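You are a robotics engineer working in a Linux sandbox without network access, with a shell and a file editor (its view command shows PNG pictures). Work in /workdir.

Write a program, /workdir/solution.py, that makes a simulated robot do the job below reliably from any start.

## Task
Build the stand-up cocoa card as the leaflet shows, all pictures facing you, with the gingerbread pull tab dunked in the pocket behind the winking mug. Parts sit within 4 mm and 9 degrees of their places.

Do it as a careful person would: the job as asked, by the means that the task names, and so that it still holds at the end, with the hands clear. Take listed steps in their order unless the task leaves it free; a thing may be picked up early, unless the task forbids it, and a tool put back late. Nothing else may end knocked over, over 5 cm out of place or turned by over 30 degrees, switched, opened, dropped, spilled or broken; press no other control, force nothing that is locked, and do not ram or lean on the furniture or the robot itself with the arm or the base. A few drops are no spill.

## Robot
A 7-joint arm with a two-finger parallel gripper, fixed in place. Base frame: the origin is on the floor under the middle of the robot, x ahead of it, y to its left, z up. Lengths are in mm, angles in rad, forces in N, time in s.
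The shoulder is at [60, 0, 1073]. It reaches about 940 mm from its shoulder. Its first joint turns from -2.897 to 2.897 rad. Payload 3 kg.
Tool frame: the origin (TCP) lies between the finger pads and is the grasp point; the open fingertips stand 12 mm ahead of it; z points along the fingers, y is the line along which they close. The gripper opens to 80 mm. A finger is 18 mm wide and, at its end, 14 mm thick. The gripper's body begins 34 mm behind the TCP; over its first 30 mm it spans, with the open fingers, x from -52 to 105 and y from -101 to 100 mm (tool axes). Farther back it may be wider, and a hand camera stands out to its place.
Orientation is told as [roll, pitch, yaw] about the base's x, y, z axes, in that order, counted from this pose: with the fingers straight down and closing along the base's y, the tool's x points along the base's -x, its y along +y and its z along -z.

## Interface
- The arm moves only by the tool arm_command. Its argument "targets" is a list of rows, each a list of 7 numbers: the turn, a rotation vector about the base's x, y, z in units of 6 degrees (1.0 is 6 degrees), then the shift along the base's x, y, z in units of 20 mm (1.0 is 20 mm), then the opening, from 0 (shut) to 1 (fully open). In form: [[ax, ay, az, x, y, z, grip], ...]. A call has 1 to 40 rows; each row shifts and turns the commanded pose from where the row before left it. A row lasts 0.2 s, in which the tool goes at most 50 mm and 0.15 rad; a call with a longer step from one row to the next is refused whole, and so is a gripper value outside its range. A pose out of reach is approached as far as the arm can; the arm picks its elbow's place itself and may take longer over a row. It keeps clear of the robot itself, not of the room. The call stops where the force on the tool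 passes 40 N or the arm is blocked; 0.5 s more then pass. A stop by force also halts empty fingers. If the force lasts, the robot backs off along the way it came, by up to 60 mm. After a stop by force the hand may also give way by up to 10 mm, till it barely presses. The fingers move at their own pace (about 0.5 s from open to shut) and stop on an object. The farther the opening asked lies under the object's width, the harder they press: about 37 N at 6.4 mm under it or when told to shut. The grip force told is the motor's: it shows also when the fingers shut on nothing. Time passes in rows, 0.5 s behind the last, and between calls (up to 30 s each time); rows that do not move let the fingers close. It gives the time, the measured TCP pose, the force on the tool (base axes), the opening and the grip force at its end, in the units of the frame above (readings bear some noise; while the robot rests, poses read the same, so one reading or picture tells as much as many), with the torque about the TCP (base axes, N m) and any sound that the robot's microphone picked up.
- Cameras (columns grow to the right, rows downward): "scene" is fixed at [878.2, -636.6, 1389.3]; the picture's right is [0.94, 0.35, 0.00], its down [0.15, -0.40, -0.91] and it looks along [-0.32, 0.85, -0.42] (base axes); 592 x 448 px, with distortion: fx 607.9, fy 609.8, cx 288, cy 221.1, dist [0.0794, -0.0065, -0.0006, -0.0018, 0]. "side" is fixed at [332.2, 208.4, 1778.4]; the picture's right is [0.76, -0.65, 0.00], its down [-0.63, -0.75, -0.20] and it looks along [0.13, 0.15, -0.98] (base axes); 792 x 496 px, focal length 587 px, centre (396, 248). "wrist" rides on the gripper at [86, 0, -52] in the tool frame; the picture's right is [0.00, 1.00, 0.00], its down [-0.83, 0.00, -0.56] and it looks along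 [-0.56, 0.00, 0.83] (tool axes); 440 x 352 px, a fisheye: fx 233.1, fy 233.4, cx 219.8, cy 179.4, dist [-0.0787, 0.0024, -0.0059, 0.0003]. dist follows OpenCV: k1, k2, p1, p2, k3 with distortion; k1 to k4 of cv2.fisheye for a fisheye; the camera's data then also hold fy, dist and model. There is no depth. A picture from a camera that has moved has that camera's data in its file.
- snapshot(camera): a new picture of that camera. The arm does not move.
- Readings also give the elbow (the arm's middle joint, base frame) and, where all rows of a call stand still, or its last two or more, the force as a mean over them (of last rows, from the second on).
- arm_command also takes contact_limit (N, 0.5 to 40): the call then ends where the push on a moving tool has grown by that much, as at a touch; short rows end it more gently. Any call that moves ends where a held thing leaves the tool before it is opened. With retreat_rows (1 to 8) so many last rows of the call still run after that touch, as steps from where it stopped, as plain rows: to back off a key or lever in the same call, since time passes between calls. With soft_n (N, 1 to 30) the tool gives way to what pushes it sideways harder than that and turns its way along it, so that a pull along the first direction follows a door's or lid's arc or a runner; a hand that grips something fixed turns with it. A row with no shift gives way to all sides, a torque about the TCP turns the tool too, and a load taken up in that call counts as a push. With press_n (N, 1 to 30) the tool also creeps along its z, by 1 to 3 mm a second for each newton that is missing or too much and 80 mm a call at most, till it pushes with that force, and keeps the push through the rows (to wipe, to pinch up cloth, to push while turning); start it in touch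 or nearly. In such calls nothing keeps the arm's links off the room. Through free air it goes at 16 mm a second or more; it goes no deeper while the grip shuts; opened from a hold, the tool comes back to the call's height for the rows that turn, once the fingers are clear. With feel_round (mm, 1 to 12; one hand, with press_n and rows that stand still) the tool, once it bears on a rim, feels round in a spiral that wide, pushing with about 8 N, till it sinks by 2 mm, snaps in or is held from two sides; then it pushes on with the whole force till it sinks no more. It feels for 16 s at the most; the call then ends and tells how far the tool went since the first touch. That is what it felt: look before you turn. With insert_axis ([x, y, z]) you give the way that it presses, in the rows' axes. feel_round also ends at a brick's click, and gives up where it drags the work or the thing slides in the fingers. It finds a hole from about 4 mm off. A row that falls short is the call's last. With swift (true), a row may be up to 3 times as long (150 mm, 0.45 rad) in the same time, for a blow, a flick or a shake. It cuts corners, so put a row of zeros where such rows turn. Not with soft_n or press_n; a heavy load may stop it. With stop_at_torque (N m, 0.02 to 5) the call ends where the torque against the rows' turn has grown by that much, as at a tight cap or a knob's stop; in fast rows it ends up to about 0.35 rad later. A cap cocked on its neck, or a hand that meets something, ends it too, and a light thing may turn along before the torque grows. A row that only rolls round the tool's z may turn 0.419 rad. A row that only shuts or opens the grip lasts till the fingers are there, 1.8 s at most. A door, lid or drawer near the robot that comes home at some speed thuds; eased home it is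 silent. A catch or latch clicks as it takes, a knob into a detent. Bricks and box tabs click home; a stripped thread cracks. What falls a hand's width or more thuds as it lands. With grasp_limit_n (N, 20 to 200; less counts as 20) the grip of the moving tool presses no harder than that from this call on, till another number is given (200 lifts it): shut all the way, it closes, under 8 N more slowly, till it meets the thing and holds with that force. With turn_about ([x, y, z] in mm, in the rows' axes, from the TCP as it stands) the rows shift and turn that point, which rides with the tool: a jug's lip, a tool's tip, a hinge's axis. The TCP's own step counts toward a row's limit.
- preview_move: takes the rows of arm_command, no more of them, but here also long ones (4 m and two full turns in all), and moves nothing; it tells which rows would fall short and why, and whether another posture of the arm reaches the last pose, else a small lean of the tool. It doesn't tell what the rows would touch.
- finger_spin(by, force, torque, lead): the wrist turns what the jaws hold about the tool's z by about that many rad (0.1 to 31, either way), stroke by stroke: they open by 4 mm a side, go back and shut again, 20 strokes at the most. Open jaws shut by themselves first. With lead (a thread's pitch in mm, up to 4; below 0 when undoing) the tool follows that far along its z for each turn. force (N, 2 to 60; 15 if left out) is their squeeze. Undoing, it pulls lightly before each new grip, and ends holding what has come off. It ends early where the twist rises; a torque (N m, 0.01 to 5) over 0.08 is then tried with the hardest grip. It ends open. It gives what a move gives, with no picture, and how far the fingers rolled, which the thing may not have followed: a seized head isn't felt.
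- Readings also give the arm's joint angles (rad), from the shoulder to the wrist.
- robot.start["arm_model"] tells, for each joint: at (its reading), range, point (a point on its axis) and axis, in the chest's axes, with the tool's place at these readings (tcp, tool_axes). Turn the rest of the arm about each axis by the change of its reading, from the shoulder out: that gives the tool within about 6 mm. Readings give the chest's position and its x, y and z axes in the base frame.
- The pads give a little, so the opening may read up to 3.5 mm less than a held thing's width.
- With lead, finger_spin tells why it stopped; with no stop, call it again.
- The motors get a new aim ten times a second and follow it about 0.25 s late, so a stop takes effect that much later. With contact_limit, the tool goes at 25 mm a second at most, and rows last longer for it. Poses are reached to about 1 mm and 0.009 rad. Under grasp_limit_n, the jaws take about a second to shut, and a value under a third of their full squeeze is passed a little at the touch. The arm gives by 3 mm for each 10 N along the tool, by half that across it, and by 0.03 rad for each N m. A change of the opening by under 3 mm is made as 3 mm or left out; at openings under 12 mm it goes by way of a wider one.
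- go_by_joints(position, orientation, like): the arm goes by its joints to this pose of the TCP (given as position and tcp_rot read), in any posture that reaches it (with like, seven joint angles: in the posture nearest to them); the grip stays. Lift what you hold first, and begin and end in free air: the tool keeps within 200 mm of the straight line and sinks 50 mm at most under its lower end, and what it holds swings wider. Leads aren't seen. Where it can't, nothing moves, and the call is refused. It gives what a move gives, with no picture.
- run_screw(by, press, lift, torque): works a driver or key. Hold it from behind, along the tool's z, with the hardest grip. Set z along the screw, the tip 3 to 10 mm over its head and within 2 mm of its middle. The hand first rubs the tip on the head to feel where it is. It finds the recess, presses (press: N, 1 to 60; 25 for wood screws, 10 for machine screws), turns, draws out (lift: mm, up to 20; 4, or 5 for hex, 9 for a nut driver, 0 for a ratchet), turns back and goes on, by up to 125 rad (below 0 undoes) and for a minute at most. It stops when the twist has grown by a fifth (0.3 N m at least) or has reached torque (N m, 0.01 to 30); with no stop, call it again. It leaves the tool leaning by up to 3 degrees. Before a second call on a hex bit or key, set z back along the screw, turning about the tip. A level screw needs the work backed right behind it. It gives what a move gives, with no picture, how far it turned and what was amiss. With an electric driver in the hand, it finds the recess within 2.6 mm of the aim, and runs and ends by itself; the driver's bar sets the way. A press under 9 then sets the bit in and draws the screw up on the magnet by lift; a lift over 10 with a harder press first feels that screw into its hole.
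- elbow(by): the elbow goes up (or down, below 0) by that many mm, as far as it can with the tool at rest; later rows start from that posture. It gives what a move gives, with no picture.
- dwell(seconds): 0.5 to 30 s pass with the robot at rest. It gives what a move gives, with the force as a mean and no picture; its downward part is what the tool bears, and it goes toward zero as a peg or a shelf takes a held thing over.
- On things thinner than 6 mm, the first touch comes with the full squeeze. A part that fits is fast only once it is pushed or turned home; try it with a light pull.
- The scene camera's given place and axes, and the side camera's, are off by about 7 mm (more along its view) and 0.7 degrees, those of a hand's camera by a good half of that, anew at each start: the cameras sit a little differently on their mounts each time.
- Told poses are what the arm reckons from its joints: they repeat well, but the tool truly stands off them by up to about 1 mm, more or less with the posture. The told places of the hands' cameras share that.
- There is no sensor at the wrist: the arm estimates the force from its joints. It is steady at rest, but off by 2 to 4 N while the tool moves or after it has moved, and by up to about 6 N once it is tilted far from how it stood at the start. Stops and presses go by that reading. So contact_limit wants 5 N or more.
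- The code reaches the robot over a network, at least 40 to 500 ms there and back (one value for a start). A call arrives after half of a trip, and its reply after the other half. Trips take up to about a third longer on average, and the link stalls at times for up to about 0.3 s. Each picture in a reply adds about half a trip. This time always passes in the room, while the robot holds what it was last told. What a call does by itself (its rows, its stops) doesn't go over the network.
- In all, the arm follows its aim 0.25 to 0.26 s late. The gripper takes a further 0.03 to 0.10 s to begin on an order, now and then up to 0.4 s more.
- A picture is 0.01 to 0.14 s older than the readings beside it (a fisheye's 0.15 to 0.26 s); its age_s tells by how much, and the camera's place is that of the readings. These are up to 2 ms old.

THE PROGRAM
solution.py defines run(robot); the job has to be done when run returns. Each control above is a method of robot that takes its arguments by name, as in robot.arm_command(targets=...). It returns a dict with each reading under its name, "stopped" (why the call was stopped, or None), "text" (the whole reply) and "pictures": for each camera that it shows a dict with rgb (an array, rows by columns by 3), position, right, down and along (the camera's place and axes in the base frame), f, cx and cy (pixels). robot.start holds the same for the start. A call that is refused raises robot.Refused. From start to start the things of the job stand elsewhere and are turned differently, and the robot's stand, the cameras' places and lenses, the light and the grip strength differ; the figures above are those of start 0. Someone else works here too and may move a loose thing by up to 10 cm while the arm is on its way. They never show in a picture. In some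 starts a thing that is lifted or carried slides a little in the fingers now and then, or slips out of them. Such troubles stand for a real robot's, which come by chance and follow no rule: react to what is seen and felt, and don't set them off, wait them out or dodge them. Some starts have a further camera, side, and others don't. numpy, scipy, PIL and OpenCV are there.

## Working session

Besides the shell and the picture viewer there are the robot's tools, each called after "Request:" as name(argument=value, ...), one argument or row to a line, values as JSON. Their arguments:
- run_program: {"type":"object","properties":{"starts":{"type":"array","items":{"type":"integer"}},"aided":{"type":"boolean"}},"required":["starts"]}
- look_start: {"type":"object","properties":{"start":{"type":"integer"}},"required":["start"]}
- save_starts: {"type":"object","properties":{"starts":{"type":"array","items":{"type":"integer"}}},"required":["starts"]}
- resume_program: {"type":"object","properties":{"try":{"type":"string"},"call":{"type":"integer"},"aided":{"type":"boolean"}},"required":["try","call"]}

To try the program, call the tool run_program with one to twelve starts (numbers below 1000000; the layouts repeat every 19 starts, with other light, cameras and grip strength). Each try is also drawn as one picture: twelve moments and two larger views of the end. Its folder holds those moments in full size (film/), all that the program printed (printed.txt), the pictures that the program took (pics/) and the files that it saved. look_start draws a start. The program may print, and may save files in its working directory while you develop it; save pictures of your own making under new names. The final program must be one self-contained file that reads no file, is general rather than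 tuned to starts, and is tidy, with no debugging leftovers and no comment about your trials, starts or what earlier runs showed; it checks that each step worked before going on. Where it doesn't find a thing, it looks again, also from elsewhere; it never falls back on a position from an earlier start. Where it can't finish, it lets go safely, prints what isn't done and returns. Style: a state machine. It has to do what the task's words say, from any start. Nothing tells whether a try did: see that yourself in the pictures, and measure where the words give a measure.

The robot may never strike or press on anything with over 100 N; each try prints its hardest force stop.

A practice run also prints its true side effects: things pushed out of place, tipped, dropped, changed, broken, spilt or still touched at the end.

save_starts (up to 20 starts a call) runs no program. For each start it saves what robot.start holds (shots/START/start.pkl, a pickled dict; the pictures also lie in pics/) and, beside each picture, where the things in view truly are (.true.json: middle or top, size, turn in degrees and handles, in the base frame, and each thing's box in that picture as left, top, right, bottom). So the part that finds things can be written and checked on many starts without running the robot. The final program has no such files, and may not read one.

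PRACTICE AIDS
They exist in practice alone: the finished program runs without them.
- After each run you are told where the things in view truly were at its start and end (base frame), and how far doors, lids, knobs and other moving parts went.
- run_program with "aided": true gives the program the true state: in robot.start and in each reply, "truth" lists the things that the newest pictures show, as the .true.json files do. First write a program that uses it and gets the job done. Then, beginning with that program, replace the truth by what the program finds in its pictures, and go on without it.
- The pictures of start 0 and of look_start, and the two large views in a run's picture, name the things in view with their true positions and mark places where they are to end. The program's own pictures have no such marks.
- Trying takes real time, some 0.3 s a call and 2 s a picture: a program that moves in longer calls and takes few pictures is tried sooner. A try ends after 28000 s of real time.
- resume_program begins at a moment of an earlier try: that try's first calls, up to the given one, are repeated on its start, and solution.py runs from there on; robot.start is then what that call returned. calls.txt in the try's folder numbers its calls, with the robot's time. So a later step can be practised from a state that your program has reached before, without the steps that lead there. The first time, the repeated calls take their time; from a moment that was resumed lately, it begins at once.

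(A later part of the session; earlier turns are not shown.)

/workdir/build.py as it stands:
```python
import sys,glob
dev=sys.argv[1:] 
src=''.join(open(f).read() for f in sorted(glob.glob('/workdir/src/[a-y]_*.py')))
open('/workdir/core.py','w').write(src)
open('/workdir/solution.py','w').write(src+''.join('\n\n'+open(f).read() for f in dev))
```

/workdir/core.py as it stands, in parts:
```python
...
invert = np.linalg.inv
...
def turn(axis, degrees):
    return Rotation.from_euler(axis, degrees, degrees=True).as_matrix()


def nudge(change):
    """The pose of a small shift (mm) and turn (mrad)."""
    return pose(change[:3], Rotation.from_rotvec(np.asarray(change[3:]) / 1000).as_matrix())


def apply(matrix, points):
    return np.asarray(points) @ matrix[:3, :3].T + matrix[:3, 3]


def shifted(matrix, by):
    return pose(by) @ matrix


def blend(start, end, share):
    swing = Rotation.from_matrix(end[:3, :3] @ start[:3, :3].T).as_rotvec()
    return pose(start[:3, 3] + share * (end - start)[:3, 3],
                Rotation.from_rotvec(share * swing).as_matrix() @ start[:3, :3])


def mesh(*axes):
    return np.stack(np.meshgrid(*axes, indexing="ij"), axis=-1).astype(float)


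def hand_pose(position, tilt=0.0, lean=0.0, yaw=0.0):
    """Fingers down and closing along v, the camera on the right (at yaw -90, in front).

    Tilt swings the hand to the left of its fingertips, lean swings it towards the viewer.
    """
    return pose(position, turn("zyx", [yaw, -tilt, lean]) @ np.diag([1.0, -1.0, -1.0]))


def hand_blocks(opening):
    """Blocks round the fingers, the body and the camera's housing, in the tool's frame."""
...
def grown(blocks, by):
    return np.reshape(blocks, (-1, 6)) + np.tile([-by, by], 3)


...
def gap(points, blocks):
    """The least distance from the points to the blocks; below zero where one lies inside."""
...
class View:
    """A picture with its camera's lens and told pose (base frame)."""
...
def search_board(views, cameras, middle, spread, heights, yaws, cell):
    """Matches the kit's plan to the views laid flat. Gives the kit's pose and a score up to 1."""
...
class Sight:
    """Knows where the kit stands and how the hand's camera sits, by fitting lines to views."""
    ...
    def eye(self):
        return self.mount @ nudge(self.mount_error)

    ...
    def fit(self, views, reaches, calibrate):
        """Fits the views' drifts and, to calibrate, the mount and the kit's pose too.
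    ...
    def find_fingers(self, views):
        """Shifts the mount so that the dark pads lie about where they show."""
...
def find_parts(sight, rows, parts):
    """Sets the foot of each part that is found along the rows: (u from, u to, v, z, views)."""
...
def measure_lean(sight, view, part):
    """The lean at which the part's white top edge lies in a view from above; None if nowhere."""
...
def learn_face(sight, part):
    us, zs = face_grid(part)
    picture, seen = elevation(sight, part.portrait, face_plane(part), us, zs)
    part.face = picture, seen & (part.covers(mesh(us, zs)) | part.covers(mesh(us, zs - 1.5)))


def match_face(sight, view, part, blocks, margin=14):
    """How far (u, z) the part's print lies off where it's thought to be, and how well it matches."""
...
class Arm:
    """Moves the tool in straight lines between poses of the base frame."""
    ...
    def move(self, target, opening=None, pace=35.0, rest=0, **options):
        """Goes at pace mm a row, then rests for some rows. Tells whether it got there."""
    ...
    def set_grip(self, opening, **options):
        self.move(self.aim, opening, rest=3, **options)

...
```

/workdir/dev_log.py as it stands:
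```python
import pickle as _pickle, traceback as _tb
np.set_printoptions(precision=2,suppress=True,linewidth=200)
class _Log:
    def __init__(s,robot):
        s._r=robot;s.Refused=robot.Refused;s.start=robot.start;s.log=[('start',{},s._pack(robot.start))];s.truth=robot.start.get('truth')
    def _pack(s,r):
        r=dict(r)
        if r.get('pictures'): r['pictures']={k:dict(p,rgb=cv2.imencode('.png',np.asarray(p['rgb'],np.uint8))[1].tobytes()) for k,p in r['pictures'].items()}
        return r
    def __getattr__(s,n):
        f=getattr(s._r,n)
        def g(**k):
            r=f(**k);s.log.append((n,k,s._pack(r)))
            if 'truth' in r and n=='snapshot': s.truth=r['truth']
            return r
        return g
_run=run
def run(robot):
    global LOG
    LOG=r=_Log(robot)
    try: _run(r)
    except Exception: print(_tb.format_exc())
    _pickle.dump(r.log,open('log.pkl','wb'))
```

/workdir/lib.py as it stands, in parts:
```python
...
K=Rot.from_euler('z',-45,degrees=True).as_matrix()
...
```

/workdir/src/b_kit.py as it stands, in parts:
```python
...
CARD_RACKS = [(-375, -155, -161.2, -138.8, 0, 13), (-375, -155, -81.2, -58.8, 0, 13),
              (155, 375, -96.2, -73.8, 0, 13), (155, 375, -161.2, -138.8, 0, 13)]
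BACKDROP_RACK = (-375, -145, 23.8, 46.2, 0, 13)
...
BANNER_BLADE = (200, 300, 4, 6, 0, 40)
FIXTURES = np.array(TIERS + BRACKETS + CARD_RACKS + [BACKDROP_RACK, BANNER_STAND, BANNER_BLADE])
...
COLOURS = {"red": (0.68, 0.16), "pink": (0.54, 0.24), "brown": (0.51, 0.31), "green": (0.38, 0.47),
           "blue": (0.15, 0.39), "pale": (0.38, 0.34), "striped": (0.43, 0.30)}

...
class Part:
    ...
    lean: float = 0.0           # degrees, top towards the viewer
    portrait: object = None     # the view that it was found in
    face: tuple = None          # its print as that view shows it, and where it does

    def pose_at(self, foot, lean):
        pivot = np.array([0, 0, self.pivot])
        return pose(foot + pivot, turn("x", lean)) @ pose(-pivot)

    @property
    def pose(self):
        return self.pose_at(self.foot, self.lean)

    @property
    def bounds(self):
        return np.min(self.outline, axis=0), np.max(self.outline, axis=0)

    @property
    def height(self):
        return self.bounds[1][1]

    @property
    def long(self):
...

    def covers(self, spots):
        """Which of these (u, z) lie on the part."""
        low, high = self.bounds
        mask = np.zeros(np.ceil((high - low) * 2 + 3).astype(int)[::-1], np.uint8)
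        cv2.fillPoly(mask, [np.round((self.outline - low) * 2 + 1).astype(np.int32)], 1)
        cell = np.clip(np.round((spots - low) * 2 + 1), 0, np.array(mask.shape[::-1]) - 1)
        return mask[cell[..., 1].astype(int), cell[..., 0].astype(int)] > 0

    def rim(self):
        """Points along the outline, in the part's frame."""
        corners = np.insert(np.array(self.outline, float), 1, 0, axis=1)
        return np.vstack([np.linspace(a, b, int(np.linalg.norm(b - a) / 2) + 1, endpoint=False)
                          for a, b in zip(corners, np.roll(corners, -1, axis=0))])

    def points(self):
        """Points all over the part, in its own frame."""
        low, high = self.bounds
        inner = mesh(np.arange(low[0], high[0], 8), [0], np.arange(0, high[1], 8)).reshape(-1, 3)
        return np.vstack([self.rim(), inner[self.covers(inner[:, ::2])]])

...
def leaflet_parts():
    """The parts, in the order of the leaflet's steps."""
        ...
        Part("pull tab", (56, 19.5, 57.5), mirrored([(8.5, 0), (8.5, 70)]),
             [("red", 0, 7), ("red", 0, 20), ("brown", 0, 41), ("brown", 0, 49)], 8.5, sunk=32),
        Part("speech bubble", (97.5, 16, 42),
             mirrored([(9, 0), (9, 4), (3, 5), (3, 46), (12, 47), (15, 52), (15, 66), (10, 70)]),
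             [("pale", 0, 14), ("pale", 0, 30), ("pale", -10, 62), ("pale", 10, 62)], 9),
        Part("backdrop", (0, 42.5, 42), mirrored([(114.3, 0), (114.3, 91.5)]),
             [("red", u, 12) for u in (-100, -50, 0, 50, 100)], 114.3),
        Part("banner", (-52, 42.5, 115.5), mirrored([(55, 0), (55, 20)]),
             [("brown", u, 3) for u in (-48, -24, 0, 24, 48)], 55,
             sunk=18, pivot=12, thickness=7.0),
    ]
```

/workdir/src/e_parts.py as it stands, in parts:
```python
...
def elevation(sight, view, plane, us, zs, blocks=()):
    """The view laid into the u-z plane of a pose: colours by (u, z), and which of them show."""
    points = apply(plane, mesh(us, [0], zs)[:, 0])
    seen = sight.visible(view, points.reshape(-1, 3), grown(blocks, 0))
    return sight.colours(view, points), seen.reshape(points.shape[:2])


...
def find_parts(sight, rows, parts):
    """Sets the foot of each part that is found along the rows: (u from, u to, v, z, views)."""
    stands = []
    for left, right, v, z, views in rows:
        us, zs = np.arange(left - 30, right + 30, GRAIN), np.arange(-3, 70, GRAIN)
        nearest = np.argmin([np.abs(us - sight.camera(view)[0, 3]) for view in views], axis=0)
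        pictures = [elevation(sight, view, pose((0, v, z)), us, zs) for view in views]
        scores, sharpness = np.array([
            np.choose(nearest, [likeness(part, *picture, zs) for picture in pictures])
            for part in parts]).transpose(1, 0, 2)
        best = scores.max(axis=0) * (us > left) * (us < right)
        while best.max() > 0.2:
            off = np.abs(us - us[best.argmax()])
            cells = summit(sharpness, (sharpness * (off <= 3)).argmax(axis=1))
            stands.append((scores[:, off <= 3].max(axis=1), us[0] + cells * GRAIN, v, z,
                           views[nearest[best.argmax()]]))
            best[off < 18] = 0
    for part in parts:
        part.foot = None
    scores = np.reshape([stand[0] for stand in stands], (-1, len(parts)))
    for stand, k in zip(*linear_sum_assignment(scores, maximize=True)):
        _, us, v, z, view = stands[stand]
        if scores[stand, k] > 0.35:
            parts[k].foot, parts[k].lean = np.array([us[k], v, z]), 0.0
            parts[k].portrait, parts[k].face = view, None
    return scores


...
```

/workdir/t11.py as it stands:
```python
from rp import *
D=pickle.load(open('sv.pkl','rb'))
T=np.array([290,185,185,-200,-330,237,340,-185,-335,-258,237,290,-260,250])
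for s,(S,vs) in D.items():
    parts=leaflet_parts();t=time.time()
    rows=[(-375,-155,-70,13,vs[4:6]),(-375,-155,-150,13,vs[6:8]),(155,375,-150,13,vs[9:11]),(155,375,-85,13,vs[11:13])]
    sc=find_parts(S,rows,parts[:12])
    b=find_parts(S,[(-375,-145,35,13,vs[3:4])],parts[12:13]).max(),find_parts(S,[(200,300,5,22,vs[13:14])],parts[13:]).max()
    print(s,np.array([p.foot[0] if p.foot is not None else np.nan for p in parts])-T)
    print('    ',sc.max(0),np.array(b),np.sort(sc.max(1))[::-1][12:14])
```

```bash
cd /workdir && python3 - <<'E'
p='src/b_kit.py';s=open(p).read()
s=s.replace('"striped"','"dull"').replace('[("brown", u, 3) for u in (-48, -24, 0, 24, 48)]','[("dull", u, 3) for u in (-48, -24, 0, 24, 48)]').replace('"dull": (0.43, 0.30)','"dull": (0.44, 0.30)')
open(p,'w').write(s)
p='src/e_parts.py';s=open(p).read()
s=s.replace("        pictures = [elevation(sight, view, pose((0, v, z)), us, zs) for view in views]","        plane = pose((0, v + 1 - parts[0].thickness / 2, z))\n        pictures = [elevation(sight, view, plane, us, zs) for view in views]")
open(p,'w').write(s)
E
cat > src/g_plan.py <<'E'
# --------------------------------------------------------------------------------------------
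# Planning grips and ways
# --------------------------------------------------------------------------------------------

@dataclass
class Grip:
    hold: np.ndarray    # the tool's pose in the part's frame
    take_lean: float    # how the part leans as it is drawn out
    put_lean: float     # and as it is put in


def taking_opening(part, hold, lean):
    """An opening that goes round the part as it leans now, for a grip at another lean."""
    aside = (part.height - part.pivot) * abs(np.radians(part.lean - lean))
    return part.thickness + 10 + 2 * aside


class Room:
    """What the hand has to keep clear of, and how far the arm reaches; in the kit's frame."""

    def __init__(self, arm, kit, parts):
        self.arm, self.kit = arm, kit
        tops = [mesh(np.linspace(left, right, int((right - left) / 6) + 2),
                     np.linspace(front, back, int((back - front) / 6) + 2), [top]).reshape(-1, 3)
                for left, right, front, back, _, top in FIXTURES]
        self.points = np.vstack(tops + [apply(part.pose, part.points()) for part in parts])

    def slack(self, tool):
        return self.arm.slack(self.kit @ tool)

    def reachable(self, tool):
        """The pose, leaned towards the robot about the fingertips if it's too far as it is."""
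        for lean in range(0, 31):
            leaned = pose(tool[:3, 3], turn("x", lean) @ tool[:3, :3])
            if self.slack(leaned) > 7:
                break
        return leaned

    def clearance(self, frame, blocks):
        """How far blocks, given in a frame, stay from everything."""
        corners = np.vstack([mesh(*block.reshape(3, 2)).reshape(-1, 3) for block in blocks])
        corners = apply(frame, corners)
        near = ((self.points > corners.min(axis=0) - 20) & (self.points < corners.max(axis=0) + 20)).all(axis=1)
        return min(gap(apply(invert(frame), self.points[near]), blocks) - 1, corners[:, 2].min(), 19)

    def hand_clearance(self, tool, opening):
        between = [(-9, 9, -opening / 2, opening / 2, -7, 12)] if opening < 50 else []
        return self.clearance(tool, np.vstack([hand_blocks(opening)] + between))

    def way(self, start, end, opening, part=None, hold=None):
        """Poses to go up to, across to and down to, with the hand and the part that it holds."""
        def clear(tool):
            if part is not None:
                low, high = part.bounds
                lowest = -6 if part.pivot > 0 else -16
                block = [low[0], high[0], -part.thickness / 2, part.thickness / 2, lowest, high[1]]
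                if self.clearance(tool @ invert(hold), np.array([block])) < 10:
                    return False
            return self.hand_clearance(tool, opening) > 10

        count = int(np.linalg.norm((end - start)[:3, 3]) / 15) + 8
        for height in np.arange(max(start[2, 3], end[2, 3]), 400, 10):
            up, over = (self.reachable(shifted(tool, (0, 0, height - tool[2, 3]))) for tool in (start, end))
            if all(clear(blend(up, over, share)) for share in np.linspace(0, 1, count)):
                break
        return [up, over, end]

    def plan_grip(self, part, goal):
        """The best grip that takes the part from where it stands to the goal, or None."""
        def strain(hold, foot, lean, opening):
            tool = part.pose_at(foot, lean) @ hold
            slack = min(self.slack(tool), self.slack(shifted(tool, (0, 0, part.sunk + 10))))
            clearance = self.hand_clearance(tool, opening) if slack > 4 else 0
            if clearance < 1:
                return np.inf
            return (lean / 5) ** 2 + 3 * (max(14 - slack, 0) / 10) ** 2 + 4 * (max(5 - clearance, 0) / 4) ** 2

        def best_lean(hold, foot, opening_for):
            best = np.inf, 0.0
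            for lean in (0.0, 1.5, 3.0, 4.0, 5.0, 6.0):
                if (lean / 5) ** 2 < best[0]:
                    best = min(best, (strain(hold, foot, lean, opening_for(lean)), lean))
            return best

        best_cost, best = 12.0, None
        own = part.rim()
        for cost, hold in grip_choices(part):
            if cost >= best_cost:
                break
            if gap(apply(invert(hold), own), hand_blocks(0)[-3:]) < 4:
                continue
            taking, take_lean = best_lean(hold, part.foot, lambda lean: taking_opening(part, hold, lean))
            if cost + taking < best_cost:
                putting, put_lean = best_lean(hold, goal, lambda lean: part.thickness + 8)
                if cost + taking + putting < best_cost:
                    best_cost, best = cost + taking + putting, Grip(hold, take_lean, put_lean)
        return best


def grip_choices(part):
    """Lists (cost, tool's pose in the part's frame): first those that hold well and stand straight."""
    low, high = part.bounds
    across = np.linspace(low[0] - 4, high[0] + 4, min(int((high[0] - low[0]) / 3) + 3, 25))
    places = mesh(across, np.arange(high[1] - 18, high[1] + 7, 1.5)).reshape(-1, 2)
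    pad = mesh(np.arange(-7.5, 7.6, 1.5), [0], np.arange(-5.5, 10, 1.5)).reshape(-1, 3)
    choices = []
    for tilt in (0, 6, -6, 12, -12, 18, 24, 30, 36, 43, 50):
        spots = places[:, None] + apply(hand_pose((0, 0, 0), tilt), pad)[:, ::2]
        area, area_if_slid = (2.25 * part.covers(spots + (0, slide)).sum(axis=1) for slide in (0, 7))
        costs = (2 * np.maximum(1 - area / 170, 0) + 3 * np.maximum(1 - area_if_slid / 110, 0)
                 + abs(tilt) / 20 + np.abs(places[:, 0]) / 60 + (high[1] - places[:, 1]) / 100)
        choices += [(cost, hand_pose((u, 0, z), tilt))
                    for cost, (u, z) in zip(costs[area > 45], places[area > 45])]
    return sorted(choices, key=lambda choice: choice[0])


E
python3 build.py && python3 t11.py | grep -v '^[0-9]' | cut -c60- && cat > t13.py <<'E'
from rp import *
import sys
class A(Arm):
    def __init__(s): s.shoulder=np.array([60,0,1073.])
W=[(289.5,-150,13),(184.5,-85,13),(184.6,-150,13),(-200,-150,13),(-330,-150,13),(237,-150,13),(340,-85,13),(-185,-70,13),(-335,-70,13),(-258.5,-70,13),(237,-85,13),(289.5,-85,13),(-260,35,13),(250,5,22)]
def setup():
    parts=leaflet_parts()
    for p,w in zip(parts,W): p.foot=np.array(w,float)
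    parts[12].lean=4;parts[9].lean=-3;parts[10].lean=3
    return parts
def kit(U,V): return pose(np.array([60,0,741])+K@[U,V,0],K)
if __name__=='__main__':
  for U,V in eval(sys.argv[1]):
    print('==',U,V);parts=setup()
    for p in parts:
        t=time.time();R=Room(A(),kit(U,V),[q for q in parts if q is not p]);goal=np.array(p.place,float)
        g=R.plan_grip(p,goal)
        if g is None: print('%-18s NONE %.1fs'%(p.name,time.time()-t))
        else:
            a,b=p.pose_at(p.foot,g.take_lean)@g.hold,p.pose_at(goal,g.put_lean)@g.hold
            w=R.way(shifted(a,(0,0,p.sunk+8)),shifted(b,(0,0,p.sunk+8)),2,p,g.hold)
            print('%-18s u %6.1f depth %4.1f tilt %3.0f leans %.1f %.1f clear %4.1f %4.1f slack %3.0f %3.0f  H %.0f %.1fs'%(p.name,g.hold[0,3],p.height-g.hold[2,3]+12,np.degrees(np.arcsin(g.hold[0,2])),g.take_lean,g.put_lean,R.hand_clearance(a,taking_opening(p,g.hold,g.take_lean)),R.hand_clearance(b,p.thickness+8),R.slack(a),R.slack(b),w[0][2,3],time.time()-t))
        p.foot=goal;p.lean=0
E
python3 t13.py "[(-13,667),(137,718),(37,767),(187,767)]"
```

```text
9 1.  ] [0.6  0.92] [0.32 0.27]
8 0.96] [0.82 0.75] [0.36 0.31]
4 1.  ] [0.5  0.93] [0.36 0.32]
  0.99] [0.67 0.88] [0.45 0.33]
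8 0.95] [0.82 0.81] [0.43 0.31]
9 0.96] [0.69 0.84] [0.39 0.26]
== -13 667
gingerbread man    u    0.0 depth  6.0 tilt   0 leans 5.0 0.0 clear  4.9  9.0 slack 232 167  H 108 7.6s
tree biscuit       u   -0.1 depth 15.0 tilt  12 leans 0.0 1.5 clear  5.1  4.0 slack 203 175  H 73 6.4s
gingerbread girl   u    0.0 depth 13.5 tilt   0 leans 0.0 1.5 clear 10.9  3.9 slack 255 176  H 72 3.5s
snowflake cup      u    1.1 depth 16.5 tilt   0 leans 0.0 0.0 clear 13.5  9.5 slack 242 145  H 112 0.1s
marshmallow cup    u   -1.0 depth 16.5 tilt   0 leans 0.0 0.0 clear 19.0  9.5 slack 181 148  H 122 0.2s
left candy cane    u   -4.2 depth 18.0 tilt  -6 leans 1.5 1.5 clear  5.5  4.6 slack 237 148  H 137 0.5s
right candy cane   u   -4.2 depth 18.0 tilt   0 leans 0.0 0.0 clear  5.0 15.0 slack 137 143  H 158 0.1s
cream topped mug   u    1.2 depth 22.5 tilt   0 leans 5.0 0.0 clear  4.3 11.0 slack 194 117  H 155 1.9s
dotted mug         u    1.2 depth 16.5 tilt   0 leans 5.0 0.0 clear  4.2  8.6 slack 130 122  H 162 4.1s
winking mug        u   -1.4 depth 16.5 tilt   0 leans 5.0 0.0 clear  4.2 15.4 slack 165 121  H 163 3.7s
pull tab           u   -1.8 depth 16.5 tilt   0 leans 0.0 0.0 clear 19.0 19.0 slack 182 119  H 183 0.1s
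speech bubble      u    0.0 depth 16.5 tilt   0 leans 0.0 0.0 clear 19.0 13.0 slack 161 119  H 185 0.2s
backdrop           u   -0.0 depth 16.5 tilt   0 leans 0.0 0.0 clear 19.0 19.0 slack  53  97  H 156 0.2s
banner             NONE 18.5s
== 137 718
gingerbread man    u    0.0 depth  6.0 tilt   0 leans 5.0 0.0 clear  4.9  9.0 slack 108 119  H 108 7.7s
tree biscuit       u   -0.1 depth 15.0 tilt  12 leans 0.0 1.5 clear  5.1  4.0 slack 108 121  H 73 6.4s
gingerbread girl   u    0.0 depth 13.5 tilt   0 leans 0.0 1.5 clear 10.9  3.9 slack 148  97  H 72 3.6s
snowflake cup      u    1.1 depth 16.5 tilt   0 leans 0.0 0.0 clear 13.5  9.5 slack 230  91  H 112 0.1s
marshmallow cup    u   -1.0 depth 16.5 tilt   0 leans 0.0 0.0 clear 19.0  9.5 slack 201  80  H 122 0.2s
left candy cane    u   -4.2 depth 18.0 tilt  -6 leans 1.5 1.5 clear  5.5  4.6 slack 119 102  H 137 0.5s
right candy cane   u   -4.2 depth 18.0 tilt   0 leans 0.0 0.0 clear  5.0 15.0 slack  13  61  H 158 0.1s
cream topped mug   u    1.2 depth 22.5 tilt   0 leans 5.0 0.0 clear  4.3 11.0 slack 174  70  H 155 1.8s
dotted mug         u    1.2 depth 16.5 tilt   0 leans 5.0 0.0 clear  4.2  8.6 slack 145  61  H 162 4.1s
winking mug        u   -1.4 depth 16.5 tilt   0 leans 5.0 0.0 clear  4.2 15.4 slack 164  47  H 163 3.9s
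pull tab           u   -1.8 depth 16.5 tilt   0 leans 0.0 0.0 clear 19.0 19.0 slack  71  45  H 183 0.1s
speech bubble      u    0.0 depth 16.5 tilt   0 leans 0.0 0.0 clear 19.0 13.0 slack  42  36  H 185 0.2s
backdrop           u   -0.0 depth 16.5 tilt   0 leans 0.0 0.0 clear 19.0 19.0 slack  44  34  H 156 0.2s
banner             NONE 11.9s
== 37 767
gingerbread man    u    0.0 depth  6.0 tilt   0 leans 5.0 0.0 clear  4.9  9.0 slack 122  73  H 108 7.8s
tree biscuit       u   -0.1 depth 15.0 tilt  12 leans 0.0 1.5 clear  5.1  4.0 slack  96  78  H 73 6.2s
gingerbread girl   u    0.0 depth 13.5 tilt   0 leans 0.0 1.5 clear 10.9  3.9 slack 146  71  H 72 3.6s
snowflake cup      u    1.1 depth 16.5 tilt   0 leans 0.0 0.0 clear 13.5  9.5 slack 164  48  H 112 0.1s
marshmallow cup    u   -1.0 depth 16.5 tilt   0 leans 0.0 0.0 clear 19.0  9.5 slack 119  46  H 122 0.2s
left candy cane    u   -4.2 depth 18.0 tilt  -6 leans 1.5 1.5 clear  5.5  4.6 slack 127  54  H 137 0.5s
right candy cane   u   -4.2 depth 18.0 tilt   0 leans 0.0 0.0 clear  5.0 15.0 slack  26  37  H 158 0.1s
cream topped mug   u    1.2 depth 22.5 tilt   0 leans 5.0 0.0 clear  4.3 11.0 slack 112  22  H 155 1.7s
dotted mug         u    1.2 depth 16.5 tilt   0 leans 5.0 0.0 clear  4.2  8.6 slack  65  22  H 162 4.1s
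winking mug        u   -1.4 depth 16.5 tilt   0 leans 5.0 0.0 clear  4.2 15.4 slack  91  18  H 163 3.9s
pull tab           u   -1.8 depth 16.5 tilt   0 leans 0.0 0.0 clear 19.0 19.0 slack  71  15  H 183 0.1s
speech bubble      u    0.0 depth 16.5 tilt   0 leans 0.0 0.0 clear 19.0 13.0 slack  49  12  H 185 0.2s
backdrop           u   19.7 depth 16.5 tilt  -6 leans 6.0 4.0 clear 19.0 17.1 slack  13  14  H 156 2.1s
banner             NONE 10.0s
== 187 767
gingerbread man    u    0.0 depth  6.0 tilt   0 leans 5.0 0.0 clear  4.9  9.0 slack  39  65  H 108 7.5s
tree biscuit       u   -0.1 depth 15.0 tilt  12 leans 0.0 1.5 clear  5.1  4.0 slack  43  65  H 73 6.4s
gingerbread girl   u    0.0 depth 13.5 tilt   0 leans 0.0 1.5 clear 10.9  3.9 slack  82  36  H 72 3.6s
snowflake cup      u    1.1 depth 16.5 tilt   0 leans 0.0 0.0 clear 13.5  9.5 slack 185  35  H 112 0.1s
marshmallow cup    u   -1.0 depth 16.5 tilt   0 leans 0.0 0.0 clear 19.0  9.5 slack 168  21  H 122 0.2s
left candy cane    u   -4.2 depth 18.0 tilt  -6 leans 1.5 1.5 clear  5.5  4.6 slack  50  48  H 137 0.6s
right candy cane   NONE 2.3s
cream topped mug   u    1.2 depth 22.5 tilt   0 leans 5.0 0.0 clear  4.3 11.0 slack 127  16  H 155 1.9s
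dotted mug         u    1.2 depth 16.5 tilt   0 leans 5.0 3.0 clear  4.2  6.6 slack 111  16  H 162 5.5s
winking mug        u  -14.1 depth 18.0 tilt   6 leans 5.0 4.0 clear  4.2  6.7 slack 118  12  H 161 8.9s
pull tab           u   -1.8 depth 16.5 tilt  12 leans 0.0 4.0 clear 19.0 18.2 slack  24  14  H 183 0.6s
speech bubble      u   -9.5 depth 16.5 tilt  12 leans 3.0 5.0 clear 19.0  5.7 slack  12  11  H 185 2.8s
backdrop           u   -9.9 depth 16.5 tilt   6 leans 3.0 6.0 clear 19.0 19.0 slack  13  12  H 156 2.5s
banner             NONE 1.4s
```

```bash
cd /workdir && python3 - <<'E'
p='src/g_plan.py';s=open(p).read()
s=s.replace('''        corners = np.vstack([mesh(*block.reshape(3, 2)).reshape(-1, 3) for block in blocks])
        corners = apply(frame, corners)
        near = ((self.points > corners.min(axis=0) - 20) & (self.points < corners.max(axis=0) + 20)).all(axis=1)
        return min(gap(apply(invert(frame), self.points[near]), blocks) - 1, corners[:, 2].min(), 19)

    def hand_clearance(self, tool, opening):
        between = [(-9, 9, -opening / 2, opening / 2, -7, 12)] if opening < 50 else []
        return self.clearance(tool, np.vstack([hand_blocks(opening)] + between))
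''','''        corners = apply(frame, blocks[:, list(itertools.product((0, 1), (2, 3), (4, 5)))])
        points = apply(invert(frame), self.points)
        for axis in (2, 0, 1):
            points = points[(points[:, axis] > blocks[:, 2 * axis].min() - 13)
                            & (points[:, axis] < blocks[:, 2 * axis + 1].max() + 13)]
        return min(gap(points, blocks) - 1, corners[..., 2].min(), 12)

    def hand_clearance(self, tool, opening, astride=False):
        """Astride lets something other than the part stand between the fingers."""
        between = [] if astride else [(-9, 9, -opening / 2, opening / 2, -7, 12)]
        return self.clearance(tool, np.vstack([hand_blocks(opening)] + between))
''')
s=s.replace("clearance = self.hand_clearance(tool, opening) if slack > 4 else 0","clearance = self.hand_clearance(tool, opening, part.rides) if slack > 4 else 0")
s=s.replace("lowest = -6 if part.pivot > 0 else -16","lowest = -6 if part.rides else -16")
s=s.replace("4 * (max(5 - clearance, 0) / 4) ** 2","3 * (max(4.5 - clearance, 0) / 3.5) ** 2")
s=s.replace("return (lean / 5) ** 2 +","return (lean / 6) ** 2 +").replace("if (lean / 5) ** 2 <","if (lean / 6) ** 2 <")
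s=s.replace("np.arange(-5.5, 10, 1.5)","np.arange(-5, 11.1, 1.6)").replace("(2.25 * part","(2.4 * part")
s=s.replace("2 * np.maximum(1 - area / 170, 0) + 3 * np.maximum(1 - area_if_slid / 110, 0)","5 * np.maximum(1 - area / 170, 0) + 3 * np.maximum(1 - area_if_slid / 110, 0)")
s=s.replace("np.arange(high[1] - 18, high[1] + 7, 1.5)","np.arange(high[1] - 15, high[1] + 7, 1.0)").replace("best_cost, best = 12.0, None","best_cost, best = 14.0, None")
open(p,'w').write(s)
p='src/b_kit.py';s=open(p).read()
s=s.replace('''    def covers(self''','''    @property
    def rides(self):
        """Whether it sits over what holds it rather than in it."""
        return self.pivot > 0

    def covers(self''')
open(p,'w').write(s)
E
cat > src/h_job.py <<'E'
# --------------------------------------------------------------------------------------------
# The job
# --------------------------------------------------------------------------------------------

class State(Enum):
    LOCATE = auto()
    SURVEY = auto()
    CHOOSE = auto()
    TAKE = auto()
    CARRY = auto()
    PUT = auto()
    CHECK = auto()
    RESEAT = auto()
    INSPECT = auto()
    DONE = auto()


class Stuck(Exception):
    """The job can't go on."""


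class Job:
    def __init__(self, robot):
        self.arm = Arm(robot)
        self.start_views = [View(picture, self.arm.width) for picture in robot.start["pictures"].values()]
        self.sight = Sight(invert(self.arm.pose) @ View(robot.start["pictures"]["wrist"]).told)
        self.calibration = []       # the views that the camera's mount is fitted to
        self.parts = leaflet_parts()
        self.named = {part.name: part for part in self.parts}
        self.placed = []
        self.part = self.goal = self.grip = None
        self.holding = False
        self.drift = np.zeros(6)    # how the tool truly stands off its told pose
        self.trim = np.eye(4)       # what an aim needs on top for the tool truly to get there
        self.tries = {}

    def count(self, what, limit):
        self.tries[what] = self.tries.get(what, 0) + 1
        if self.tries[what] > limit:
            raise Stuck(f"{what} didn't work in {limit} tries")

    # ---- moving and looking --------------------------------------------------------------

    @property
    def here(self):
        return invert(self.sight.kit) @ self.arm.pose @ nudge(self.drift)

    def standing(self, without=None):
        return [part for part in self.parts if part.foot is not None and part is not without]

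    def room(self, without=None):
        return Room(self.arm, self.sight.kit, self.standing(self.part if self.holding else without))

    def go(self, target, opening=None, **options):
        return self.arm.move(self.sight.kit @ target @ self.trim, opening, **options)

    def travel(self, target, opening=None):
        """Goes over everything to a pose; the opening changes on the way across."""
        self.trim, self.drift = np.eye(4), np.zeros(6)
        start = invert(self.sight.kit) @ self.arm.aim
        cargo = (self.part, self.grip.hold) if self.holding else ()
        way = self.room().way(start, target, max(self.arm.width, opening or 0), *cargo)
        for waypoint, previous in zip(way, [start] + way):
            if np.abs(waypoint - previous).max() > 0.02 or waypoint is way[1]:
                arrived = self.go(waypoint, None if waypoint is way[0] else opening, rest=1)
                if self.holding and not self.holds():
                    return
                if not arrived:
                    print("short", waypoint[:3, 3], self.here[:3, 3], self.arm.reading["stopped"])

    def look(self):
        """A view from where the tool stands, fitted to the kit."""
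        view = self.arm.view()
        blocks = [part.block() for part in self.standing(self.part if self.holding else None)]
        if self.holding:
            points = apply(self.here @ invert(self.grip.hold), self.part.rim())
            blocks.append(np.column_stack([points.min(axis=0), points.max(axis=0)]).ravel())
        view.screens = grown(blocks, 3)
        view.agreement = self.sight.fit([view], (5, 3, 2), calibrate=False)
        self.drift = view.drift
        return view

    def look_from_front(self, u, v, z):
        room = self.room()
        tool = room.reachable(hand_pose((u, v - 15, z), lean=15, yaw=-90))
        while room.hand_clearance(tool, 80) < 11:
            tool = room.reachable(shifted(tool, (0, -3, 5)))
        self.travel(tool, 80)
        return self.look()

    def look_from_above(self, part):
        """Measures how the part leans. Tells whether it was seen."""
        room = self.room()
        tool = room.reachable(hand_pose(part.foot + (-15, -8, part.height + 28)))
        while room.hand_clearance(tool, 40) < 11:
            tool = room.reachable(shifted(tool, (0, 0, 5)))
        self.travel(tool, 40)
        return self.take_lean(self.look(), part)

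    def take_lean(self, view, part):
        lean = measure_lean(self.sight, view, part)
        if lean is not None and not part.rides:
            part.lean = lean
        return lean is not None

    def align(self, target, point):
        """Brings a point that rides with the tool to where it is when the tool is at the target."""
        for _ in range(4):
            self.trim = invert(self.here) @ invert(self.sight.kit) @ self.arm.aim
            miss = np.abs(apply(self.here, point) - apply(target, point))
            if (miss < (0.6, 0.35, 1.0)).all():
                break
            self.go(target, rest=1)

    def holds(self):
        return abs(self.arm.width - self.part.thickness + 0.4) < 1.3

    # ---- states --------------------------------------------------------------------------

    def locate(self):
        """Finds the kit roughly in the first pictures, then well from above."""
        sight, views = self.sight, self.start_views
        sight.kit, score = search_board(views, [view.told for view in views], (400, 0), 900,
                                        np.arange(600, 901, 20), np.arange(-180, 180, 5), 10)
        views = []
        for position, yaw in (((-190, -70, 230), -90), ((190, -90, 230), -90), ((-40, -70, 230), 0)):
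            self.go(hand_pose(position, yaw=yaw), 80 if yaw else 22, rest=1)
            views.append(self.arm.view())
        sight.find_fingers(views)
        yaw = np.degrees(np.arctan2(sight.kit[1, 0], sight.kit[0, 0]))
        sight.kit, score = search_board(views, [view.told @ nudge(sight.mount_error) for view in views],
                                        sight.kit[:2, 3], 60, sight.kit[2, 3] + np.arange(-60, 61, 5),
                                        yaw + np.arange(-6, 6.1, 1.5), 4)
        if sight.fit(views, (6, 4, 3, 2), calibrate=True) < 0.5:
            raise Stuck("the kit wasn't found")
        self.calibration = views
        return State.SURVEY

    def survey(self):
        """Finds the parts that still stand in the racks."""
        def row(rack, z, offsets, back_off=0, height=112):
            u, v = np.mean(rack[:2]), np.mean(rack[2:4])
            return rack[0], rack[1], v, z, [self.look_from_front(u + du, v - back_off, height) for du in offsets]

        backdrop, banner = self.named["backdrop"], self.named["banner"]
        groups = [([backdrop], [row(BACKDROP_RACK, BACKDROP_RACK[5], [0], 65, 150)]),
                  ([part for part in self.parts if not part.long],
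                   [row(rack, rack[5], (-55, 55)) for rack in CARD_RACKS]),
                  ([banner], [row(BANNER_BLADE, BANNER_BLADE[5] - banner.sunk, [0], 20)])]
        views = [view for _, rows in groups for *_, row_views in rows for view in row_views]
        self.sight.fit(self.calibration + views, (4, 3, 2), calibrate=True)
        for parts, rows in groups:
            parts = [part for part in parts if part not in self.placed]
            if parts:
                find_parts(self.sight, rows, parts)
        missing = [part.name for part in self.parts if part.foot is None]
        if missing:
            raise Stuck("not found: " + ", ".join(missing))
        self.look_from_above(backdrop)
        return State.CHOOSE

    def choose(self):
        waiting = [part for part in self.parts if part not in self.placed]
        if not waiting:
            return State.INSPECT
        self.part = waiting[0]
        self.goal = np.array(self.part.place, float)
        return State.TAKE

    def close_on_part(self):
        """Lowers the fingers round the part and shuts them. Tells whether they hold it."""
        part = self.part
        tool = part.pose_at(part.foot, self.grip.take_lean) @ self.grip.hold
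        up = turn("x", self.grip.take_lean)[:, 2]
        hover = shifted(tool, up * (part.height - self.grip.hold[2, 3] + 22))
        self.travel(hover, taking_opening(part, self.grip.hold, self.grip.take_lean))
        if not self.take_lean(self.look(), part):
            return False
        if part.face is None:
            learn_face(self.sight, part)
        self.arm.opening = taking_opening(part, self.grip.hold, self.grip.take_lean)
        self.arm.set_grip(self.arm.opening)
        self.align(hover, (0, 0, 0))
        self.go(tool, pace=6, contact_limit=7)
        self.align(tool, (0, 0, 0))
        self.arm.set_grip(0, grasp_limit_n=20 if part.rides else 30)
        self.hold = invert(part.pose_at(part.foot, self.grip.take_lean)) @ self.here
        return self.holds()

    def take(self):
        part = self.part
        self.count(f"taking the {part.name}", 4)
        self.grip = self.room(without=part).plan_grip(part, self.goal)
        if self.grip is None:
            raise Stuck(f"the {part.name} is out of reach")
        if not self.close_on_part():
            raise Stuck("no grip")
        self.grip.hold = shifted(self.grip.hold, (self.hold - self.grip.hold)[:3, 3] * (1, 0, 1))
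        self.holding = True
        up = turn("x", self.grip.take_lean)[:, 2]
        self.arm.move(shifted(self.arm.aim, self.sight.kit[:3, :3] @ up * (part.sunk + 8)), pace=6)
        return State.CARRY

    def home(self, height, aside=(0, 0, 0)):
        """The tool's pose with the held part so high above its goal, along its lean."""
        home = self.part.pose_at(self.goal, self.grip.put_lean)
        return shifted(home @ self.grip.hold, home[:3, 2] * height + aside)

    def mouth(self):
        """How far the opening that the part goes into lies off the straight way to its goal."""
        part = self.part
        leading = apply(self.home(part.sunk) @ invert(self.grip.hold), (0, 0, 0 if part.rides else -9.5))
        if part.name == "pull tab":
            mug = self.named["winking mug"]
            return (apply(mug.pose, (0, 3.5, 38)) - leading) * (1, 1, 0)
        if part.name == "banner":
            backdrop = self.named["backdrop"]
            return (apply(backdrop.pose, (0, -0.5, backdrop.height)) - leading) * (0, 1, 0)
        return (self.goal - leading) * (0, 1, 0)

    def carry(self):
        if self.holds():
            self.travel(self.home(self.part.sunk + 12, self.mouth()))
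        if not self.holds():
            raise Stuck(f"the {self.part.name} slipped out of the fingers")
        return State.PUT

    def put(self):
        part, mouth = self.part, self.mouth()
        leading = apply(invert(self.grip.hold), (0, 0, 0 if part.rides else -9.5))
        for aside in ((0, 0), (0, 0.8), (0, -0.8), (1.5, 0), (-1.5, 0)):
            aside = mouth + (*aside, 0)
            self.look()
            self.align(self.home(part.sunk + 12, aside), leading)
            if self.go(self.home(part.sunk - 5, aside), pace=3, contact_limit=6):
                self.go(self.home(0.5, aside * (1, 0, 0)), pace=3, contact_limit=6)
            left = (self.here - self.home(0))[2, 3]
            print("   put", part.name, aside, "left %.1f" % left, self.arm.reading["stopped"])
            if left < part.sunk - 3.5:
                break
            self.go(self.home(part.sunk + 12, aside), pace=6)
        else:
            raise Stuck(f"the {part.name} doesn't go in")
        self.goal[0] += aside[0]
        self.let_go(max(left, 0.5))
        return State.CHECK

    def let_go(self, height):
        """Loosens the grip, steadies the part upright, and leaves it."""
        part = self.part
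        tool = self.home(height)
        self.go(tool, pace=3)
        self.arm.set_grip(part.thickness + 3.5)
        upright = part.pose_at(self.goal, 0) @ self.grip.hold
        tool = shifted(tool, (0, (upright - tool)[1, 3], 0))
        self.align(tool, (0, 0, 0))
        self.holding = False
        part.foot, part.lean = self.goal.copy(), 0.0
        self.arm.set_grip(part.thickness + 8)
        self.go(shifted(tool, (0, 0, part.height - self.grip.hold[2, 3] + 26)), pace=8)

    def measure(self, part):
        """Looks at the part from the front. Gives how far (u, z) it is off and how well it matched."""
        view = self.look_from_front(*part.foot + (0, 0, part.height / 2 + 65))
        blocks = [other.block() for other in self.standing(without=part)]
        return match_face(self.sight, view, part, blocks)

    def check(self):
        part = self.part
        self.arm.set_grip(24)
        seen = self.take_lean(self.look(), part)
        (du, dz), score = self.measure(part)
        print("   check", part.name, seen, "lean %.1f du %.1f dz %.1f score %.2f" % (part.lean, du, dz, score))
        part.foot[0] += du
        if part not in self.placed:
            self.placed.append(part)
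        if part.name == "backdrop" and abs(part.lean) > 2:
            return State.RESEAT
        return State.CHOOSE

    def reseat(self):
        part = self.part
        self.count(f"seating the {part.name}", 4)
        self.grip = self.room(without=part).plan_grip(part, self.goal)
        self.close_on_part()
        self.let_go(0)
        return State.CHECK

    def inspect(self):
        self.look_from_above(self.named["backdrop"])
        print("   final lean", self.named["backdrop"].lean)
        return State.DONE

    def leave(self):
        self.travel(hand_pose((0, -170, 230)), 40)

    def run(self):
        state = State.LOCATE
        try:
            while state is not State.DONE:
                state = getattr(self, state.name.lower())()
        except Stuck as reason:
            print("Not done:", reason)
        self.leave()


def run(robot):
    Job(robot).run()
E
cat > dev_trace.py <<'E'
_K=turn('z',-45)
def _true(job):
    out={}
    T=LOG.truth or []
    if not hasattr(LOG,'O'):
        S=LOG.start.get('truth')
        if not S: return out
        ref={'gingerbread man cutout':(289.5,-150),'gingerbread girl cutout':(184.6,-150),'speech bubble cutout':(289.5,-85),'folded greeting banner':(249.7,5),'snowflake cup cutout':(-200.6,-150),'dotted mug cutout':(-338.9,-70),'cream topped mug cutout':(-188.5,-70),'marshmallow cup cutout':(-331,-150)}
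        LOG.O=np.mean([np.array(t['centre'][:2]+[741])-_K@[*ref[t['name']],0] for t in S if t['name'] in ref],axis=0)
    return [(t['name'],(np.array(t['centre'])-LOG.O)@_K,t['yaw']+45,t['tilt'],np.array(t['foot_top_z'])-741) for t in T]
def _wrap():
    look=Job.look
    def l(self):
        v=look(self);p=self.part;s=''
        if p is not None and self.calibration:
            P=self.here@invert(self.grip.hold) if self.holding else p.pose
            lo,hi=p.bounds;c=apply(P,((lo[0]+hi[0])/2,0,(hi[1]+(0 if p.rides else -9.5))/2))
            key=p.name.replace('left ','').replace('right ','')
            m=sorted([t for t in _true(self) if key in t[0]],key=lambda t:np.linalg.norm(t[1]-c))
            if m: s='%s true-est %s yaw %.0f tilt %.0f'%('HELD' if self.holding else 'stand',m[0][1]-c,m[0][2],m[0][3])
        print('  look #%d t%.0f agree %.2f'%(len(LOG.log)-1,self.arm.reading['t'],v.agreement),self.here[:3,3],'drift',v.drift[:3],s)
        return v
    Job.look=l
    for st in State:
        n=st.name.lower()
        if hasattr(Job,n):
            def w(self,f=getattr(Job,n),n=n):
                r=f(self)
                if n in('take',): print('TOOK',self.part.name,self.grip.hold[:3,3],self.grip.take_lean,self.grip.put_lean,'lean %.1f'%self.part.lean,'w',self.arm.width,self.arm.reading['finger_force'])
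                if n=='survey': print([np.round(p.foot[0],1) for p in self.parts if p.foot is not None],self.sight.mount_error,self.named['backdrop'].lean)
                return r
            setattr(Job,n,w)
    leave=Job.leave
    def lv(self):
        leave(self)
        import pickle;pickle.dump((self.sight.kit,self.sight.mount,self.sight.mount_error),open('cal.pkl','wb'))
        if LOG.start.get('truth'):
            self.arm.view('scene')
            for t in _true(self): print('END %-16s'%t[0][:16],*t[1:])
        print('.\n'*30)
    Job.leave=lv
_wrap()
E
python3 build.py dev_trace.py dev_log.py && sed -i 's/R.hand_clearance(a,taking_opening(p,g.hold,g.take_lean)),R.hand_clearance(b,p.thickness+8)/R.hand_clearance(a,taking_opening(p,g.hold,g.take_lean),p.rides),R.hand_clearance(b,p.thickness+8,p.rides)/' t13.py && python3 t13.py "[(137,718)]"; python3 t13.py "[(37,767),(187,767)]" | grep -E 'back|bann|right'
```

```text
== 137 718
gingerbread man    u    0.0 depth  9.0 tilt   0 leans 6.0 0.0 clear  3.2  6.0 slack 110 119  H 104 4.6s
tree biscuit       u   -0.1 depth 16.0 tilt  12 leans 0.0 3.0 clear  4.1  3.4 slack 108 126  H 72 2.9s
gingerbread girl   u    0.0 depth 13.0 tilt   0 leans 0.0 0.0 clear 10.9  4.0 slack 148  92  H 72 1.3s
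snowflake cup      u    1.1 depth 15.0 tilt   0 leans 0.0 0.0 clear 12.0 11.0 slack 230  91  H 114 0.1s
marshmallow cup    u   -1.0 depth 15.0 tilt   0 leans 0.0 0.0 clear 12.0 11.0 slack 201  80  H 124 0.2s
left candy cane    u   -0.8 depth 17.0 tilt  -6 leans 0.0 0.0 clear  5.3  4.7 slack 112  95  H 138 0.2s
right candy cane   u   -4.2 depth 16.0 tilt   0 leans 0.0 0.0 clear  7.0 12.0 slack  14  61  H 160 0.1s
cream topped mug   u    1.2 depth 20.0 tilt   0 leans 5.0 0.0 clear  4.3 12.0 slack 175  70  H 158 0.7s
dotted mug         u    1.2 depth 15.0 tilt   0 leans 5.0 0.0 clear  4.2  9.4 slack 146  61  H 164 1.7s
winking mug        u   -1.4 depth 15.0 tilt   0 leans 5.0 0.0 clear  4.2 12.0 slack 164  47  H 164 1.6s
pull tab           u   -1.8 depth 15.0 tilt   0 leans 0.0 0.0 clear 12.0 12.0 slack  71  45  H 184 0.1s
speech bubble      u    0.0 depth 15.0 tilt   0 leans 0.0 0.0 clear 12.0 12.0 slack  42  36  H 186 0.1s
backdrop           u   -0.0 depth 15.0 tilt   0 leans 0.0 0.0 clear 12.0 12.0 slack  44  34  H 158 0.2s
banner             u  -29.5 depth 14.0 tilt   6 leans 3.0 0.0 clear  6.6  6.5 slack  13  46  H 170 1.0s
right candy cane   u   -0.8 depth 17.0 tilt   0 leans 0.0 0.0 clear  6.0 12.0 slack  25  37  H 158 0.1s
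backdrop           u   -0.0 depth 14.0 tilt -12 leans 6.0 4.0 clear 12.0 12.0 slack  13  14  H 159 1.5s
banner             u  -34.4 depth 14.0 tilt   6 leans 5.0 5.0 clear  6.7  6.0 slack  12  13  H 169 3.0s
right candy cane   NONE 2.0s
backdrop           u   -9.9 depth 14.0 tilt   6 leans 3.0 6.0 clear 12.0 12.0 slack  13  13  H 158 1.4s
banner             NONE 1.9s
```

```bash
cd /workdir && python3 build.py dev_trace.py dev_log.py && python3 -m pyflakes solution.py 2>/dev/null | head; wc -l core.py
```

```text
1092 core.py
```

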